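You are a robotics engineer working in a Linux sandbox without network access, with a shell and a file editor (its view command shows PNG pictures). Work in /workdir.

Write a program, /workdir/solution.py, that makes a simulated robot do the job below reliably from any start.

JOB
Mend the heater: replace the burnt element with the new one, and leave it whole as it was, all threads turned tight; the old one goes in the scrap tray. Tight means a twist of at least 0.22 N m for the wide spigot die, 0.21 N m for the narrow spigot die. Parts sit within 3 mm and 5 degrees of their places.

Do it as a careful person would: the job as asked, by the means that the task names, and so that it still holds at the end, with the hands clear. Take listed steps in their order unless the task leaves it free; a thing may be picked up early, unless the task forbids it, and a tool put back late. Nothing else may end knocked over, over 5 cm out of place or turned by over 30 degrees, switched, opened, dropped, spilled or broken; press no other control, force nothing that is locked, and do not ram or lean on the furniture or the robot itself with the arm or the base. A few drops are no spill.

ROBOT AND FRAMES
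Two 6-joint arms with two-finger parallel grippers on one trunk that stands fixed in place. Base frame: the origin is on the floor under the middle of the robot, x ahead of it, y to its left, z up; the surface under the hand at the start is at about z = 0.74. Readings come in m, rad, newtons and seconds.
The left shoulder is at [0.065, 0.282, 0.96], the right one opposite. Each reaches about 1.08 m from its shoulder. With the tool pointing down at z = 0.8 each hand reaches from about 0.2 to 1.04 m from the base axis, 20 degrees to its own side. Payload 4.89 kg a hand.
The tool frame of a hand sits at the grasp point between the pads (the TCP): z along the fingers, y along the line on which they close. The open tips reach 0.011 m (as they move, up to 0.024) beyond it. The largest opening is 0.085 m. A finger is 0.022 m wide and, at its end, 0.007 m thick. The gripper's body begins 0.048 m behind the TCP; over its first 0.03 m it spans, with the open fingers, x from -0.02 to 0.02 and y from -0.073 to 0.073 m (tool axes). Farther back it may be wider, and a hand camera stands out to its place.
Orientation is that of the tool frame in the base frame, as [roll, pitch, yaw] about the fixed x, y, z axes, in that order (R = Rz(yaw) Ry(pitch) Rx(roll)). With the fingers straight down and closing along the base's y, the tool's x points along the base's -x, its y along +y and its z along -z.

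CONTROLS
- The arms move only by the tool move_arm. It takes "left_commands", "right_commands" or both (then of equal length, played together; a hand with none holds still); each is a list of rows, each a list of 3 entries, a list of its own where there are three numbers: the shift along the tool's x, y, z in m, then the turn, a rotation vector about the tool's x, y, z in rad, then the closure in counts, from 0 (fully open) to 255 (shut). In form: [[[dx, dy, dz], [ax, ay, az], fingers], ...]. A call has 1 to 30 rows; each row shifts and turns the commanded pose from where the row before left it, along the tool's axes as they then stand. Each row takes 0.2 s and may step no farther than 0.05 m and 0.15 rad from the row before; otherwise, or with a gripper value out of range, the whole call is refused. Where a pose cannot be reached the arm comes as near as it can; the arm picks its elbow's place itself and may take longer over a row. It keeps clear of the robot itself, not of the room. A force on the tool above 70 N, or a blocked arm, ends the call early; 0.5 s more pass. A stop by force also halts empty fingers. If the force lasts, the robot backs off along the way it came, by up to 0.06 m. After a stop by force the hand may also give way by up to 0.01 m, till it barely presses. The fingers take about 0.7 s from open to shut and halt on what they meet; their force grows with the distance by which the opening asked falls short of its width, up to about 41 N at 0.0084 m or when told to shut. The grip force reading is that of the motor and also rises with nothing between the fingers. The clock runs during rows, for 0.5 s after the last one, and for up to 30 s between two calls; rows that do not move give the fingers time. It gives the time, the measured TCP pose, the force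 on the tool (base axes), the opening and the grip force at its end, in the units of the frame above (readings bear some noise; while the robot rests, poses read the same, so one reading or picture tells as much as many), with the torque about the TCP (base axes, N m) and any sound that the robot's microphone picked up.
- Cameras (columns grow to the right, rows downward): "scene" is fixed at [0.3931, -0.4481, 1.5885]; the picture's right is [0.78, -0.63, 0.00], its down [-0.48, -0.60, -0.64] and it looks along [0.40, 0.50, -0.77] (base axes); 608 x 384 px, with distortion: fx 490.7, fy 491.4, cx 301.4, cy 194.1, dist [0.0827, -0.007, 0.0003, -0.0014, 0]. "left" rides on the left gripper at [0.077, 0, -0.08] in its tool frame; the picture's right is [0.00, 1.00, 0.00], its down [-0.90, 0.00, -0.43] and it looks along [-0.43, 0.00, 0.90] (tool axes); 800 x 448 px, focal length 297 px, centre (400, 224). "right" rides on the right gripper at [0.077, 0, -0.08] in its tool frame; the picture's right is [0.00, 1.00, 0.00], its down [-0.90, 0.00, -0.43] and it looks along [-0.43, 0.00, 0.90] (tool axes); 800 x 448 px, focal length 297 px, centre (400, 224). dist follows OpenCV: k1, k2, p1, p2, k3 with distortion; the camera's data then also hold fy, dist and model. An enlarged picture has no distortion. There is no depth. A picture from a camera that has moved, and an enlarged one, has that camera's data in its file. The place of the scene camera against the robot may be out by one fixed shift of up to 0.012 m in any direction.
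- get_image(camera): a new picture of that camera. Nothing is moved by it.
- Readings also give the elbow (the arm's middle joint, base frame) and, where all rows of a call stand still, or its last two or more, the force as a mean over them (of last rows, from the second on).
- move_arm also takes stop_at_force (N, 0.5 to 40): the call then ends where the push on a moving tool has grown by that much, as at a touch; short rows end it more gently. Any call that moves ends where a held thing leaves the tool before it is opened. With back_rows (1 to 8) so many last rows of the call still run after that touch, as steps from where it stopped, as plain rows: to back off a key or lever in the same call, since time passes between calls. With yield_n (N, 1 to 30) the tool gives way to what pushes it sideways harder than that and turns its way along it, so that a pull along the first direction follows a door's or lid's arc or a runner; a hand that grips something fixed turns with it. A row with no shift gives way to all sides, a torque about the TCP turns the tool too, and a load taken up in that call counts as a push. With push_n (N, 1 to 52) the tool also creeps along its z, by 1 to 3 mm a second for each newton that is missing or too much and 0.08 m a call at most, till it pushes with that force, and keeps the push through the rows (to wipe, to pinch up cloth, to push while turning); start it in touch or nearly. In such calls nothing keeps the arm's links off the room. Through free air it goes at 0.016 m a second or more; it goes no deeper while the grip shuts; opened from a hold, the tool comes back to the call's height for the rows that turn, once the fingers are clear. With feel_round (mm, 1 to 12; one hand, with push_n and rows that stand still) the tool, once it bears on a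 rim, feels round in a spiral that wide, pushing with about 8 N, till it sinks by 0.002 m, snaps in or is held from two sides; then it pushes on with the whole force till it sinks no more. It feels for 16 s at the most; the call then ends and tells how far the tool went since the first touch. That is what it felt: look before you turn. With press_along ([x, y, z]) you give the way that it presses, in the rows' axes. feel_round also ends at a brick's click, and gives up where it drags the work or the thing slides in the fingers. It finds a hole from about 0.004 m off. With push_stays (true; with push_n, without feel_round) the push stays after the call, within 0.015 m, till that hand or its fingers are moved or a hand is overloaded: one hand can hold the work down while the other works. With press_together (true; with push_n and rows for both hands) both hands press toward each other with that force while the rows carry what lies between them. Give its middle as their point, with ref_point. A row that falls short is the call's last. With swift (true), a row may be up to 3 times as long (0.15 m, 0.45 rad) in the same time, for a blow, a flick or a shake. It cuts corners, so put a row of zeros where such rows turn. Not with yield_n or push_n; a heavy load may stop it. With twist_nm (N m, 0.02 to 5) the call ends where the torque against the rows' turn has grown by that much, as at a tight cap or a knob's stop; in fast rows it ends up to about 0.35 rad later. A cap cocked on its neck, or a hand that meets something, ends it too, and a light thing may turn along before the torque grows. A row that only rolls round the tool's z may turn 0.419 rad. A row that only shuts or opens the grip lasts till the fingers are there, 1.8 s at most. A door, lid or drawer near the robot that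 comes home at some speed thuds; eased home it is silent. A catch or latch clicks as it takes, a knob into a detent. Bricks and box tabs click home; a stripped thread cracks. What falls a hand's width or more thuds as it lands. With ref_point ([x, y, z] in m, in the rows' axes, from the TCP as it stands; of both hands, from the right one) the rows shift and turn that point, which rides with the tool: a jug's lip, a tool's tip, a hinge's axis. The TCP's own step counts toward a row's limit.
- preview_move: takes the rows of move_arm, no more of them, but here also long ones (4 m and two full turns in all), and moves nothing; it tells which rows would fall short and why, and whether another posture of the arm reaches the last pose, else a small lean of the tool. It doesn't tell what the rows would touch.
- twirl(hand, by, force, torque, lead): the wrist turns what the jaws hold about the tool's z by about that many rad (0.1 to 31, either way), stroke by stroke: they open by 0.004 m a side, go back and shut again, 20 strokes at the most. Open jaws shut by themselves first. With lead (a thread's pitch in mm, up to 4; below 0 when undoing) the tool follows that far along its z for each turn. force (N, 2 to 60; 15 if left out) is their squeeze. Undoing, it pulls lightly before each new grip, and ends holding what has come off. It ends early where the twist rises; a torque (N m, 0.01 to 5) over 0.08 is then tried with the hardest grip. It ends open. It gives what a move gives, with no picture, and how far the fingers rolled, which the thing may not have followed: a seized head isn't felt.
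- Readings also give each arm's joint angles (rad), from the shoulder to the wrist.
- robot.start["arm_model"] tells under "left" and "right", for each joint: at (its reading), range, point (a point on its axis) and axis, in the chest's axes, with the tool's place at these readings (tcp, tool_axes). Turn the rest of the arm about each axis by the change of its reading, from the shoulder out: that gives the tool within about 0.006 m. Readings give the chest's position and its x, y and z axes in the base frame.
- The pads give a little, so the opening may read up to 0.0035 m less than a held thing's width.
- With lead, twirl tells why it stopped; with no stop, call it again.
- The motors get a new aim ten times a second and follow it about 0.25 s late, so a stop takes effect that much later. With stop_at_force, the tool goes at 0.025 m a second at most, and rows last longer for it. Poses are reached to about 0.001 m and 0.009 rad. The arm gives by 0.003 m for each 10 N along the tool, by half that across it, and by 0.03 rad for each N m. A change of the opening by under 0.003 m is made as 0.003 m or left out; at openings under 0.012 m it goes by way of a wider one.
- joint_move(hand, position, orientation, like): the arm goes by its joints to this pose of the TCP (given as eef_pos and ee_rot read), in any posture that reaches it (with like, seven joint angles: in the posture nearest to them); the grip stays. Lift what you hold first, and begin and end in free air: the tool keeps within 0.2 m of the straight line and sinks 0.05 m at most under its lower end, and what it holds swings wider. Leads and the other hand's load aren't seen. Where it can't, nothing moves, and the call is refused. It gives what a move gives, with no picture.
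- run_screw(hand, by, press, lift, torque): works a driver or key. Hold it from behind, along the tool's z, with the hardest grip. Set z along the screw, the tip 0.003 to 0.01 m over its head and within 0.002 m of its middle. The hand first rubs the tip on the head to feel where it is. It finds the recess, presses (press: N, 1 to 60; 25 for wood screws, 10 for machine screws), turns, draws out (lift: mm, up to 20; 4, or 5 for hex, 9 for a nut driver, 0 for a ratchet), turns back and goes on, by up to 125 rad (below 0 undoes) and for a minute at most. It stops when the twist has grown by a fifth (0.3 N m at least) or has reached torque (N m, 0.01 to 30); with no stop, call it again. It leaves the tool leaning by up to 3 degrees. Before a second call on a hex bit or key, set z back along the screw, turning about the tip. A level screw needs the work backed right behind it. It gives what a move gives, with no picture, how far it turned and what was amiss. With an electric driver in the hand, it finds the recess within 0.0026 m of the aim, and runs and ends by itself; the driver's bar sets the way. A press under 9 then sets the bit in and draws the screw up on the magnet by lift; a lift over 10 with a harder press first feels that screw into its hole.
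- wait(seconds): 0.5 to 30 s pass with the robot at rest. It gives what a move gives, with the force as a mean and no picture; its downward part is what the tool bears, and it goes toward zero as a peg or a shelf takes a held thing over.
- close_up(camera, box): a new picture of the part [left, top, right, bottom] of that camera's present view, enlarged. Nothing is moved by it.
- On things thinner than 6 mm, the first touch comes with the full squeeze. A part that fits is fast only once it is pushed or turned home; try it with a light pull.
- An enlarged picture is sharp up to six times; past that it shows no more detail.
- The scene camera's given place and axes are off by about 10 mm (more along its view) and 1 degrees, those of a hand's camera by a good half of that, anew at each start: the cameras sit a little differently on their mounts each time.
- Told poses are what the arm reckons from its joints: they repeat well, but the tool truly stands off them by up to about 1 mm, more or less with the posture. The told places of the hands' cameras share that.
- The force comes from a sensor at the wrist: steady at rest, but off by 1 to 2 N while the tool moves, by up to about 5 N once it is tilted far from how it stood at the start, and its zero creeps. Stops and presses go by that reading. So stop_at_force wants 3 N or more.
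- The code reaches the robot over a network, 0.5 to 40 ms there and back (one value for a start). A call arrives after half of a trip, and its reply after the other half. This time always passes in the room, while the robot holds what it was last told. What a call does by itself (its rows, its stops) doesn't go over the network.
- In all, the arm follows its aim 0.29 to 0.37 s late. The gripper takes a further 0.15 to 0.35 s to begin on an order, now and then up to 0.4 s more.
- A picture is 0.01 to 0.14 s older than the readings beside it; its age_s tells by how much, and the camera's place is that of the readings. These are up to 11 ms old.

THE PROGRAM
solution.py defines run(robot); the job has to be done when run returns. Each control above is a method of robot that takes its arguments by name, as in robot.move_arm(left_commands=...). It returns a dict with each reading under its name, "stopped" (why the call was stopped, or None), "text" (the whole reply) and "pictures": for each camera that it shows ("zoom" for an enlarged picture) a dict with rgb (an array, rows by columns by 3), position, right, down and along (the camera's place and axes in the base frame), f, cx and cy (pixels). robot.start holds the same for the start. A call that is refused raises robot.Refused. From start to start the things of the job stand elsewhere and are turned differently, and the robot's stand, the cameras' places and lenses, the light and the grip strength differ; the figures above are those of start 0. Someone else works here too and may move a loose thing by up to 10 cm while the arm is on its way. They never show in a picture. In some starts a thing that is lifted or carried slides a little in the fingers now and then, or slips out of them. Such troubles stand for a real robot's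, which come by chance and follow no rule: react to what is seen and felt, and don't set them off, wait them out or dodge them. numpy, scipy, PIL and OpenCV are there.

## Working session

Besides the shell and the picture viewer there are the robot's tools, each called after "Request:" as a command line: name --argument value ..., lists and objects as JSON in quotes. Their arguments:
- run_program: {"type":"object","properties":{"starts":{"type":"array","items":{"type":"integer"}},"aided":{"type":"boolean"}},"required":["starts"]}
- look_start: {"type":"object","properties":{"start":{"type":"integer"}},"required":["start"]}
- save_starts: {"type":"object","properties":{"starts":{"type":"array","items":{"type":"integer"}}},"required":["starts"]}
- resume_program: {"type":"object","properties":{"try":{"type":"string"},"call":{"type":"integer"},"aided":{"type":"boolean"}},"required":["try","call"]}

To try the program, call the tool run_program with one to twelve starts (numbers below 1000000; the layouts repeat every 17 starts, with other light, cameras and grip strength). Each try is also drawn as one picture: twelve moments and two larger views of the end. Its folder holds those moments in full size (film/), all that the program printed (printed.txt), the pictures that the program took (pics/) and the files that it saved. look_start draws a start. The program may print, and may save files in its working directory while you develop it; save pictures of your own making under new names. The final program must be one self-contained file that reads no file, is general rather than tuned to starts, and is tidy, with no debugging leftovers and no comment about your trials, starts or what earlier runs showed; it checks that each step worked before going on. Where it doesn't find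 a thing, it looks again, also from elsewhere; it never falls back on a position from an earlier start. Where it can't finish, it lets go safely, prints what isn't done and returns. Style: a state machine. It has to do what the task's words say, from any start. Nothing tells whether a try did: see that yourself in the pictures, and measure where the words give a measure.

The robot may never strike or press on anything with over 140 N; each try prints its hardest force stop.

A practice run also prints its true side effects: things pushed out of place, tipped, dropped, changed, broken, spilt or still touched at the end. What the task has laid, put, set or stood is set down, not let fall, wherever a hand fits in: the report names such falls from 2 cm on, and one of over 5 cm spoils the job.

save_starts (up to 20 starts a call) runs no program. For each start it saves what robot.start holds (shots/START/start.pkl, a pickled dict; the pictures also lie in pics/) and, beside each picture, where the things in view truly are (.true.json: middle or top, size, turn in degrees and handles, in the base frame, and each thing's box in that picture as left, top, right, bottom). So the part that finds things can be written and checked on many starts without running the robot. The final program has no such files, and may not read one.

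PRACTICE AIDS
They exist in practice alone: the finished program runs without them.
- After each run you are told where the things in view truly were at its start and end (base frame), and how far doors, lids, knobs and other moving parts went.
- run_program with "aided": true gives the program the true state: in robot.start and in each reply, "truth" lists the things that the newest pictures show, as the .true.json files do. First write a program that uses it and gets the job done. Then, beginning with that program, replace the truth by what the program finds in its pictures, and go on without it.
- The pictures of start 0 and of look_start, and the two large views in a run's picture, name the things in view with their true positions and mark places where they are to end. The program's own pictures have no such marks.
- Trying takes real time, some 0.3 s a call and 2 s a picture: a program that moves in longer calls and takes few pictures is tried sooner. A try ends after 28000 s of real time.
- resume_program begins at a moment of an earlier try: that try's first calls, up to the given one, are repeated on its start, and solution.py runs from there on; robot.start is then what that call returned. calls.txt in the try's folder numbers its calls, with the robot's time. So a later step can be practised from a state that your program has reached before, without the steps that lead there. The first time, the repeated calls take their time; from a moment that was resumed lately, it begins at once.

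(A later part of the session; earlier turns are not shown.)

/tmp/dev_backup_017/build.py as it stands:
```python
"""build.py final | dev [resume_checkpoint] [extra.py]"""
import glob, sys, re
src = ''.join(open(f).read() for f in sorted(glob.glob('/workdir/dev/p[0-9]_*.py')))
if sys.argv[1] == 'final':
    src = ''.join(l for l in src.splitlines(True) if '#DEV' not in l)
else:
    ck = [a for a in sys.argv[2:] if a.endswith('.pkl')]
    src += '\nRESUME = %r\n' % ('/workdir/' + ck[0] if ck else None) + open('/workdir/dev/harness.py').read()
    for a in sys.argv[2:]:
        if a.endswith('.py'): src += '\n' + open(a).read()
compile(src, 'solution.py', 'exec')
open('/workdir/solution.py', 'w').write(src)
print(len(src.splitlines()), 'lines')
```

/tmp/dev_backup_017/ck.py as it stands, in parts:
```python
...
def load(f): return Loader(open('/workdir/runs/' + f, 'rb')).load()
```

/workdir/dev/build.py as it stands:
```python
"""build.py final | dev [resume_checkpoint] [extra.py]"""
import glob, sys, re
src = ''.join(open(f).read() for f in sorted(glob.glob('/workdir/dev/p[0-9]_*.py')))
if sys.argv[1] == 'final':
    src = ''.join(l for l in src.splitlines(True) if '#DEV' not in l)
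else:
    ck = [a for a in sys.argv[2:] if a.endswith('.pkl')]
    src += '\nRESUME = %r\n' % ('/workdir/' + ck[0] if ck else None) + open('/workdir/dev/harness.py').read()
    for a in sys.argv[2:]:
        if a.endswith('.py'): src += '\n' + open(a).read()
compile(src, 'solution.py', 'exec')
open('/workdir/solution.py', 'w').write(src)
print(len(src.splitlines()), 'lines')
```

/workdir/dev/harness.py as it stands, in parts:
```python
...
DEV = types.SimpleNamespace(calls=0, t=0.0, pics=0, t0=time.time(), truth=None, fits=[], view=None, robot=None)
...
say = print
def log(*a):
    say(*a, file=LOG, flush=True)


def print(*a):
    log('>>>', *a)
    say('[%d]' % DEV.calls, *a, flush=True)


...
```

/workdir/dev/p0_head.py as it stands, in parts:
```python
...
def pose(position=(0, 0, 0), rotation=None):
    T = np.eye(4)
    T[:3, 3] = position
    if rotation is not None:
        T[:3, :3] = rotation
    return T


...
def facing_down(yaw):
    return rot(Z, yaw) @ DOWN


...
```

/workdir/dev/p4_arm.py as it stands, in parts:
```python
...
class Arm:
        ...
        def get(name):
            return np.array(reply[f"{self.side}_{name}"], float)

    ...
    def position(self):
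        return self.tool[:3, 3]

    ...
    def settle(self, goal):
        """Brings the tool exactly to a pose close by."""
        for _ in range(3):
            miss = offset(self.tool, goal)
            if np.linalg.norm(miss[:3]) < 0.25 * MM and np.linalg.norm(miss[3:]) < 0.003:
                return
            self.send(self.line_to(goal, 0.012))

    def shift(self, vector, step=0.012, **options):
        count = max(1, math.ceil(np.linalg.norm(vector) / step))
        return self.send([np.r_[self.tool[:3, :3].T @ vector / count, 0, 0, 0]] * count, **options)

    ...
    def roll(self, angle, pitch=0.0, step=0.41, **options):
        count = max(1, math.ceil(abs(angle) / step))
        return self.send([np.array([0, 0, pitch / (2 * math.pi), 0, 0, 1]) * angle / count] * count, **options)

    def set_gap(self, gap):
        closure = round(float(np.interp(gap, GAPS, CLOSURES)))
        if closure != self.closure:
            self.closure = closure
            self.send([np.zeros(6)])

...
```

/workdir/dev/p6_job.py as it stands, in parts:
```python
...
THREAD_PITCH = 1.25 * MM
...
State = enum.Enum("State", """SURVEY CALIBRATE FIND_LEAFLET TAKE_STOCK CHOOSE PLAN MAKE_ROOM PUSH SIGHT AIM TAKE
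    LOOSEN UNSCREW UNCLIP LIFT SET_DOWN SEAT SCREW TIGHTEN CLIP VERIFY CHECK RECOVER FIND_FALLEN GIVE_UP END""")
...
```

```bash
cd /workdir && cat dev/lg.py | head -20; grep -n "" runs/025_start305/log.txt | sed -n '/LOOSEN narrow/,+60p' | cut -c1-220 | head -120
```

```text
"""lg.py run from to [minq]  - log between calls"""
import sys, re
run, a, b = sys.argv[1], int(sys.argv[2]), int(sys.argv[3]); minq = float(sys.argv[4]) if len(sys.argv) > 4 else 0.3
on = False
for l in open('/workdir/runs/%s/log.txt' % run):
    m = re.match(r'\[(\d+) ', l)
    if m: on = a <= int(m[1]) <= b
    m = re.search(r' q(\d\.\d\d) ', l)
    if on and not (m and float(m[1]) < minq): print(re.sub(r' +', ' ', l.rstrip())[:230])
69:[71 t129 r298] LOOSEN narrow die MAT left
70:      loosen 0.703 -0.04 0.0296
71:[72 t132 r311] UNSCREW narrow die MAT left
72:      free? 1.4
73:[99 t183 r452] LIFT narrow die MAT left
74:      free? 1.8
75:      truth perforated heat shield [0.685, -0.128, 0.799] -90.0 0 [0.787, 0.81]
76:      truth narrow spigot die [0.684, 0.007, 0.833] -29.0 0 [0.818, 0.848]
77:      truth burnt element [0.684, -0.052, 0.796] -90.0 0 [0.784, 0.808]
78:      fit p21 narrow die    IN_GRIP    q0.53 s0.69 (684.4 5.1 820.5 | 0.1 0.1 145.9) d=[-0.6  0.  -0.2 -0.3  0.2 -0.1] col=[35 34 33]
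79:      fit p21 narrow die    SLID       q0.59 s0.71 (683.8 5.4 819.2 | -0.0 0.1 145.9) d=[ 0.1  0.1 -1.5 -2.1 -0.  -0. ] col=[35 35 33]
80:[102 t185 r457] SET_DOWN narrow die MAT left
81:      truth narrow spigot die [0.624, 0.076, 0.799] -175.0 0 [0.784, 0.814]
82:      fit p22 narrow die    IN_GRIP    q0.69 s0.71 (623.7 75.4 784.9 | -0.0 -0.2 0.0) d=[-0.2 -0.  -0.1  0.   0.4 -0. ] col=[32 30 25]
83:      fit p22 narrow die    SLID       q0.68 s0.71 (623.9 75.4 784.4 | 0.0 -0.0 0.0) d=[ 0.   0.  -0.6  0.6  3.4  0. ] col=[32 30 25]
84:[110 t202 r493] VERIFY narrow die MAT left
85:      truth narrow spigot die [0.624, 0.077, 0.765] -175.0 0 [0.75, 0.78]
86:      fit p23,24 narrow die    LEVEL      q0.68 s0.97 (624.2 75.6 750.6 | 0.0 0.0 0.0) d=[0.4 0.3 0.3 0.  0.1 0. ] col=[41 40 35]
87:      fit p23,24 narrow die    ASKEW      q0.68 s0.97 (624.1 75.6 750.7 | 0.0 0.1 0.0) d=[0.3 0.3 0.4 0.3 1.8 0. ] col=[41 40 35]
88:[114 t204 r501] TAKE_STOCK narrow die MAT left
89:[114 t204 r501] CHOOSE narrow die MAT left
90:[114 t204 r501] PLAN wide die MAT left
91:[114 t204 r503] AIM wide die MAT left
92:      fit p25 heater        IN_FIXTURE q0.72 s0.99 (683.7 -60.7 780.3 | 0.0 0.0 90.6) d=[0.2 0.2 0.  0.  0.  9.1] col=[109  82  35]
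93:[117 t209 r512] TAKE wide die MAT left
94:[124 t219 r527] LOOSEN wide die MAT left
95:      loosen 0.763 -0.76 0.0396
96:      loosen 1.058 -0.88 0.0393
97:      loosen 1.375 -0.44 0.0393
98:>>> LOOSEN: the wide die does not turn
99:[127 t227 r566] RECOVER wide die MAT left
100:[130 t232 r586] TAKE_STOCK wide die MAT left
101:[130 t232 r586] CHOOSE wide die MAT left
102:[130 t232 r586] PLAN wide die MAT left
103:[130 t232 r587] AIM wide die MAT left
104:      truth flat plate half [0.684, -0.037, 0.799] -89.0 0 [0.794, 0.804]
105:      truth perforated heat shield [0.686, -0.128, 0.799] -89.0 0 [0.787, 0.81]
106:      truth wide spigot die [0.684, -0.06, 0.819] 177.0 0 [0.804, 0.834]
107:      truth narrow spigot die [0.624, 0.076, 0.765] -175.0 0 [0.75, 0.78]
108:      truth burnt element [0.684, -0.052, 0.796] -89.0 0 [0.784, 0.808]
109:      truth grooved plate half [0.684, -0.059, 0.797] -89.0 0 [0.78, 0.814]
110:      fit p26 heater        IN_FIXTURE q0.71 s0.99 (683.6 -60.8 780.3 | 0.0 0.0 91.1) d=[-0.1  0.1  0.   0.   0.   8.2] col=[102  77  32]
111:[133 t237 r594] TAKE wide die MAT left
112:[142 t248 r616] LOOSEN wide die MAT left
113:      loosen 0.764 -0.82 0.0396
114:      loosen 1.065 -0.78 0.0393
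115:      loosen 1.377 -0.37 0.0393
116:>>> LOOSEN: the wide die does not turn
117:[145 t256 r651] RECOVER wide die MAT left
118:[148 t260 r661] TAKE_STOCK wide die MAT left
119:[148 t260 r661] CHOOSE wide die MAT left
120:[148 t260 r661] PLAN wide die MAT left
121:[148 t260 r663] AIM wide die MAT left
122:      fit p27 heater        IN_FIXTURE q0.67 s0.90 (683.8 -60.9 780.3 | 0.0 0.0 91.1) d=[-0.1 -0.3  0.   0.   0.   1.3] col=[127  98  48]
123:[151 t264 r669] TAKE wide die MAT left
124:[160 t275 r686] LOOSEN wide die MAT left
125:      loosen 1.541 -0.73 0.0396
126:      loosen 1.841 -0.76 0.0393
127:      loosen 2.157 -0.37 0.0393
128:>>> LOOSEN: the wide die does not turn
129:[163 t283 r727] RECOVER wide die MAT left
```

```bash
cd /workdir && sed -n 112,130p runs/025_start305/calls.txt | cut -c1-300; grep -h loosen runs/025_*/log.txt | awk '{print $3}' | tr '\n' ' '; cut -c1-230 /tmp/td1.txt | grep -v ' ok '; grep -c ' ok ' /tmp/td1.txt; cat /tmp/tf.txt
```

```text
112 203.2 s close_up
113 204.3 s move_arm
114 204.3 s close_up
115 207.4 s move_arm
116 209.3 s move_arm
117 209.3 s close_up
118 211.3 s move_arm
119 212.2 s move_arm
120 214.6 s move_arm
121 215.6 s move_arm
122 216.4 s move_arm
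123 217.3 s move_arm
124 218.7 s move_arm
125 221.4 s move_arm
126 224.1 s move_arm
127 226.8 s move_arm
128 228.4 s wait
129 230.5 s move_arm
130 231.8 s move_arm
-0.02 -0.04 -0.04 -0.02 -0.03 -0.03 -0.07 -0.02 -0.05 -0.04 -0.04 -0.76 -0.88 -0.44 -0.82 -0.78 -0.37 -0.73 -0.76 -0.37 -0.71 -0.76 -0.33 -0.77 -0.75 -0.34 -0.03 -0.03 -0.03 0.0 -0.02 -0.02 -0.03 -0.05 -0.04 -0.05 -0.03 0.02 /workdir/dev/tdrop.py:48: UserWarning: Gimbal lock detected. Setting third angle to zero since it is not possible to uniquely determine all angles.
  if step(job, log) is State.CHECK: res = 'ok'; break
<sys>:0: UserWarning: Gimbal lock detected. Setting third angle to zero since it is not possible to uniquely determine all angles.
57 FAIL no push L1 flat plate (-70.6 68.4 -30.0 | 0.0 0.0 6.3) ['heat>MAT(0,0,w56) 1s', 'room:wide>MAT(0,0,w40) 8s', 'room:heat>MAT(0,0,w56) 7s']
56
narrow die side 0 {'floor': 60, 'solids': 12, 'ik': 18, 'ok': 6} -> {'floor': 546}
narrow die side 1.5 {'floor': 60, 'ok': 18, 'ik': 18} -> {'ok': 347, 'solids': 127, 'reach2': 15, 'ik': 112, 'leaflet': 28, 'wrist low': 8}
narrow die side 3.1 {'floor': 60, 'ik': 12, 'wrist low': 6, 'ok': 18} -> {'reach2': 25, 'solids': 266, 'leaflet': 14, 'ok': 132, 'ik': 153, 'wrist low': 47}
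narrow die down 0 {'floor': 36, 'solids': 24, 'ok': 12, 'ik': 24} -> {'floor': 665}
narrow die down 1.5 {'floor': 36, 'solids': 24, 'ok': 12, 'ik': 24} -> {'floor': 665}
narrow die down 3.1 {'floor': 36, 'solids': 24, 'ok': 12, 'ik': 24} -> {'floor': 665}
wide die side 0 {'floor': 60, 'solids': 12, 'ik': 18, 'ok': 6} -> {'floor': 498}
wide die side 1.5 {'floor': 60, 'ok': 18, 'ik': 18} -> {'ok': 344, 'solids': 199, 'ik': 98, 'reach2': 6, 'wrist low': 13, 'leaflet': 4}
wide die side 3.1 {'floor': 60, 'ik': 12, 'wrist low': 2, 'ok': 22} -> {'ik': 222, 'solids': 242, 'leaflet': 8, 'reach2': 8, 'ok': 156, 'wrist low': 28}
wide die down 0 {'floor': 36, 'solids': 24, 'ok': 12, 'ik': 24} -> {'floor': 637}
wide die down 1.5 {'floor': 36, 'solids': 24, 'ok': 12, 'ik': 24} -> {'floor': 637}
wide die down 3.1 {'floor': 36, 'solids': 24, 'ok': 12, 'ik': 24} -> {'floor': 637}
heat shield side 0 {'floor': 12, 'solids': 12, 'ik': 18, 'ok': 6} -> {'floor': 378}
heat shield side 1.5 {'floor': 12, 'ok': 18, 'ik': 18} -> {'ok': 322, 'solids': 178, 'ik': 80, 'reach2': 8, 'leaflet': 12, 'wrist low': 20}
heat shield side 3.1 {'floor': 12, 'ik': 12, 'ok': 24} -> {'ik': 284, 'solids': 158, 'ok': 134, 'leaflet': 14, 'wrist low': 28, 'reach2': 2}
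heat shield wall 0 {'floor': 12, 'ok': 36} -> {'ok': 252, 'solids': 144, 'ik': 228}
heat shield wall 1.5 {'floor': 12, 'solids': 12, 'ik': 18, 'ok': 6} -> {'floor': 318}
heat shield wall 3.1 {'floor': 12, 'ok': 18, 'ik': 18} -> {'ok': 312, 'ik': 98, 'solids': 114, 'reach2': 22, 'leaflet': 30, 'wrist low': 60}
heat shield down 0 {'floor': 12, 'ik': 12, 'wrist low': 6, 'ok': 18} -> {'reach2': 10, 'solids': 264, 'ik': 194, 'leaflet': 16, 'ok': 104, 'wrist low': 44}
heat shield down 1.5 {'floor': 12, 'ok': 32, 'wrist low': 4} -> {'ok': 300, 'solids': 153, 'ik': 143, 'leaflet': 16, 'reach2': 12}
heat shield down 3.1 {'floor': 12, 'ik': 12, 'wrist low': 6, 'ok': 18} -> {'reach2': 10, 'solids': 244, 'ik': 174, 'leaflet': 32, 'ok': 144, 'wrist low': 20}
```

```bash
cd /workdir && cat > solution.py <<'EOF'
import numpy as np
def show(tag, robot, r=None):
    p = robot.get_image(camera='left')
    t = p['truth']; t = t['things'] if isinstance(t, dict) else t
    print(tag, [(x['name'], x.get('centre'), x.get('yaw'), x.get('tilt')) for x in t if 'wide' in x['name'] or 'flat' in x['name']])
    if r: print('   ', r['text'].replace('\n', ' | ')[:700])
def run(robot):
    show('begin', robot, robot.start)
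    for k in range(8):
        r = robot.move_arm(left_commands=[[[0, 0, -6e-6], [0, 0, -0.03], 255]])
        show(k, robot)
        print('    ', r['left_ft_torque'], r['left_contact_force'], r['left_finger_gap'], r['left_joint angles'][-1], r['time_s'])
EOF
python3 - <<'EOF'
import pickle
for n in (20, 21, 25, 26):
    pic, t = pickle.load(open('/workdir/runs/025_start305/v/%03d.pkl' % n, 'rb')); t = t['things'] if isinstance(t, dict) else t
    print(n, [x for x in t if 'wide' in x['name']])
EOF
python3 dev/lg.py 019_start200 110 135 | head -40; sed -n 115,130p runs/019_start200/calls.txt
```

```text
20 [{'name': 'wide spigot die', 'centre': [0.684, -0.06, 0.819], 'size': [0.042, 0.042, 0.03], 'yaw': -90.0, 'tilt': 0, 'foot_top_z': [0.804, 0.834]}]
21 [{'name': 'wide spigot die', 'centre': [0.684, -0.06, 0.819], 'size': [0.042, 0.042, 0.03], 'yaw': -90.0, 'tilt': 0, 'foot_top_z': [0.804, 0.834]}]
25 [{'name': 'wide spigot die', 'centre': [0.684, -0.06, 0.819], 'size': [0.042, 0.042, 0.03], 'yaw': -90.0, 'tilt': 0, 'foot_top_z': [0.804, 0.834]}]
26 [{'name': 'wide spigot die', 'centre': [0.684, -0.06, 0.819], 'size': [0.042, 0.042, 0.03], 'yaw': 177.0, 'tilt': 0, 'foot_top_z': [0.804, 0.834]}]
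[112 t207 r356] VERIFY narrow die MAT left
 truth narrow spigot die [0.624, 0.075, 0.765] -175.0 0 [0.75, 0.78]
 fit p23,24 narrow die LEVEL q0.66 s0.95 (624.1 75.0 750.1 | 0.0 0.0 -0.0) d=[ 0.2 0.4 -0.1 0. 0.2 -0. ] col=[66 67 62]
 fit p23,24 narrow die ASKEW q0.66 s0.95 (624.0 75.0 750.0 | 0.0 0.2 0.0) d=[ 0.1 0.4 -0.3 0.5 3.2 -0. ] col=[66 67 62]
[116 t209 r362] TAKE_STOCK narrow die MAT left
[116 t209 r362] CHOOSE narrow die MAT left
[116 t209 r362] PLAN wide die MAT left
[116 t209 r363] AIM wide die MAT left
 fit p25 heater IN_FIXTURE q0.68 s0.97 (684.5 -60.5 780.2 | 0.0 0.0 90.5) d=[-0.3 -0.2 0. 0. 0. 8.4] col=[172 136 58]
[119 t214 r369] TAKE wide die MAT left
[128 t226 r383] UNSCREW wide die MAT left
 !! call 129 stopped in row 5 (left hand): the held thing left the tool; the commanded pose is now the measured one
>>> UNSCREW: the wide die does not turn
[129 t227 r388] RECOVER wide die MAT left
[132 t232 r397] TAKE_STOCK wide die MAT left
[132 t232 r397] CHOOSE wide die MAT left
[132 t232 r397] PLAN wide die MAT left
[132 t232 r397] AIM wide die MAT left
 truth flat plate half [0.684, -0.038, 0.799] -89.0 0 [0.794, 0.804]
 truth perforated heat shield [0.686, -0.129, 0.799] -89.0 0 [0.787, 0.81]
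 truth wide spigot die [0.684, -0.061, 0.819] -176.0 0 [0.804, 0.834]
 truth burnt element [0.684, -0.053, 0.796] -89.0 0 [0.784, 0.808]
 truth grooved plate half [0.684, -0.06, 0.797] -89.0 0 [0.78, 0.814]
 fit p26 heater IN_FIXTURE q0.68 s0.96 (684.7 -60.9 780.2 | 0.0 0.0 91.1) d=[-0.4 -0.2 0. 0. 0. 10.6] col=[175 139 59]
[135 t237 r403] TAKE wide die MAT left
115 209.3 s move_arm
116 209.4 s close_up
117 212.3 s move_arm
118 214.3 s move_arm
119 214.3 s close_up
120 216.1 s move_arm
121 217.0 s move_arm
122 217.9 s move_arm
123 218.8 s move_arm
124 221.3 s move_arm
125 222.2 s move_arm
126 223.1 s move_arm
127 224.0 s move_arm
128 226.0 s move_arm
129 227.4 s move_arm
130 229.0 s wait
```

Request:
resume_program --try "025_start305" --call 124 --aided true

```text
start 305: the program ran to its end; ended at 226 s after 17 calls; force stops 0; side effects: rw wide is still touched; picture: runs/026_start305/film.png
truly, at the start (base frame, m): element middle [0.727, -0.271, 0.76], turned -110.0 degrees; flat plate half middle [0.684, -0.037, 0.799], turned -90.0 degrees; perforated heat shield middle [0.684, -0.128, 0.799], turned -90.0 degrees; wide spigot die middle [0.684, -0.06, 0.819], turned -90.0 degrees; narrow spigot die middle [0.684, 0.006, 0.819], turned -90.0 degrees; scrap top [0.599, -0.303, 0.754], turned -90.0 degrees; scrap tray middle [0.599, -0.303, 0.762], turned -90.0 degrees; grooved plate half middle [0.684, -0.059, 0.797], turned -90.0 degrees; rework kit board middle [0.694, -0.058, 0.765], turned -90.0 degrees
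truly, at the end (base frame, m): element middle [0.727, -0.271, 0.76], turned -110.0 degrees; flat plate half middle [0.684, -0.037, 0.799], turned -89.0 degrees; perforated heat shield middle [0.685, -0.128, 0.799], turned -89.0 degrees; wide spigot die middle [0.684, -0.06, 0.819], turned -76.0 degrees; narrow spigot die middle [0.624, 0.077, 0.765], turned -175.0 degrees; burnt element middle [0.684, -0.052, 0.796], turned -89.0 degrees; scrap top [0.599, -0.303, 0.754], turned -90.0 degrees; grooved plate half middle [0.684, -0.059, 0.797], turned -89.0 degrees; rework kit board middle [0.694, -0.058, 0.765], turned -90.0 degrees; scrap tray middle [0.599, -0.303, 0.762], turned -90.0 degrees; rework kit leaflet middle [0.977, -0.047, 0.873], turned -89.0 degrees
begin [('flat plate half', [0.684, -0.037, 0.799], -90.0, 0), ('wide spigot die', [0.684, -0.06, 0.819], -90.0, 0)]
    time_s: 218.7 | left_eef_pos: [0.6832, -0.0607, 0.8387] | left_ee_rot: [-3.14, 0.003, 3.142] | left_contact_force: [0.4, 0.0, 0.3] | left_mean force: [0.01, -0.51, 0.47] | left_ft_torque: [-0.4, -0.04, -0.13] | left_finger_gap: 0.0396 | left_grasp_force: 43.4 | left_joint angles: [0.485, 0.845, 0.0, 1.152, 2.0, 1.571, 0.485] | left_elbow: [0.3381, 0.265, 1.2422] | right_eef_pos: [0.5197, -0.3613, 1.0294] | right_ee_rot: [-3.14, 0.0, -3.142] | right_contact_force: [-0.1, 0.1, -0.6] | right_mean force: [0.07, 0.06, -0.65] | right_ft_torque: [-0.02, -0.03, -0.02] | right_finger_gap: 0.0852 | right_grasp_force: 0.1 | right_joint angles: [-0.166, -0.075, 0.0, 1.937, 1.862, 1.573, -0.166] | right_
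0 [('flat plate half', [0.684, -0.037, 0.799], -89.0, 0), ('wide spigot die', [0.684, -0.06, 0.819], -88.0, 0)]
     [-0.35, -0.11, -0.28] [0.2, -0.2, 0.0] 0.0396 0.513 219.6
1 [('flat plate half', [0.684, -0.037, 0.799], -89.0, 0), ('wide spigot die', [0.684, -0.06, 0.819], -86.0, 0)]
     [-0.42, -0.08, -0.18] [-0.2, -0.1, 0.0] 0.0396 0.545 220.5
2 [('flat plate half', [0.684, -0.037, 0.799], -89.0, 0), ('wide spigot die', [0.684, -0.06, 0.819], -85.0, 0)]
     [0.33, -0.03, -0.13] [0.8, -0.8, 0.1] 0.0396 0.574 221.4
3 [('flat plate half', [0.684, -0.037, 0.799], -89.0, 0), ('wide spigot die', [0.684, -0.06, 0.819], -83.0, 0)]
     [-0.42, 0.04, -0.08] [-0.3, 0.1, 0.7] 0.0396 0.602 222.2
4 [('flat plate half', [0.684, -0.037, 0.799], -89.0, 0), ('wide spigot die', [0.684, -0.06, 0.819], -81.0, 0)]
     [-0.08, 0.12, -0.02] [-0.4, 0.9, 1.2] 0.0396 0.635 223.1
5 [('flat plate half', [0.684, -0.037, 0.799], -89.0, 0), ('wide spigot die', [0.684, -0.06, 0.819], -79.0, 0)]
     [-0.03, -0.03, -0.02] [-0.2, 0.1, -0.1] 0.0396 0.668 224.0
6 [('flat plate half', [0.684, -0.037, 0.799], -89.0, 0), ('wide spigot die', [0.684, -0.06, 0.819], -78.0, 0)]
     [-0.06, -0.05, -0.03] [-0.4, 0.5, -0.2] 0.0396 0.693 224.9
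7 [('flat plate half', [0.684, -0.037, 0.799], -89.0, 0), ('wide spigot die', [0.684, -0.06, 0.819], -76.0, 0)]
     [-0.01, -0.04, -0.01] [-0.2, 0.0, -0.3] 0.0396 0.731 225.7
```

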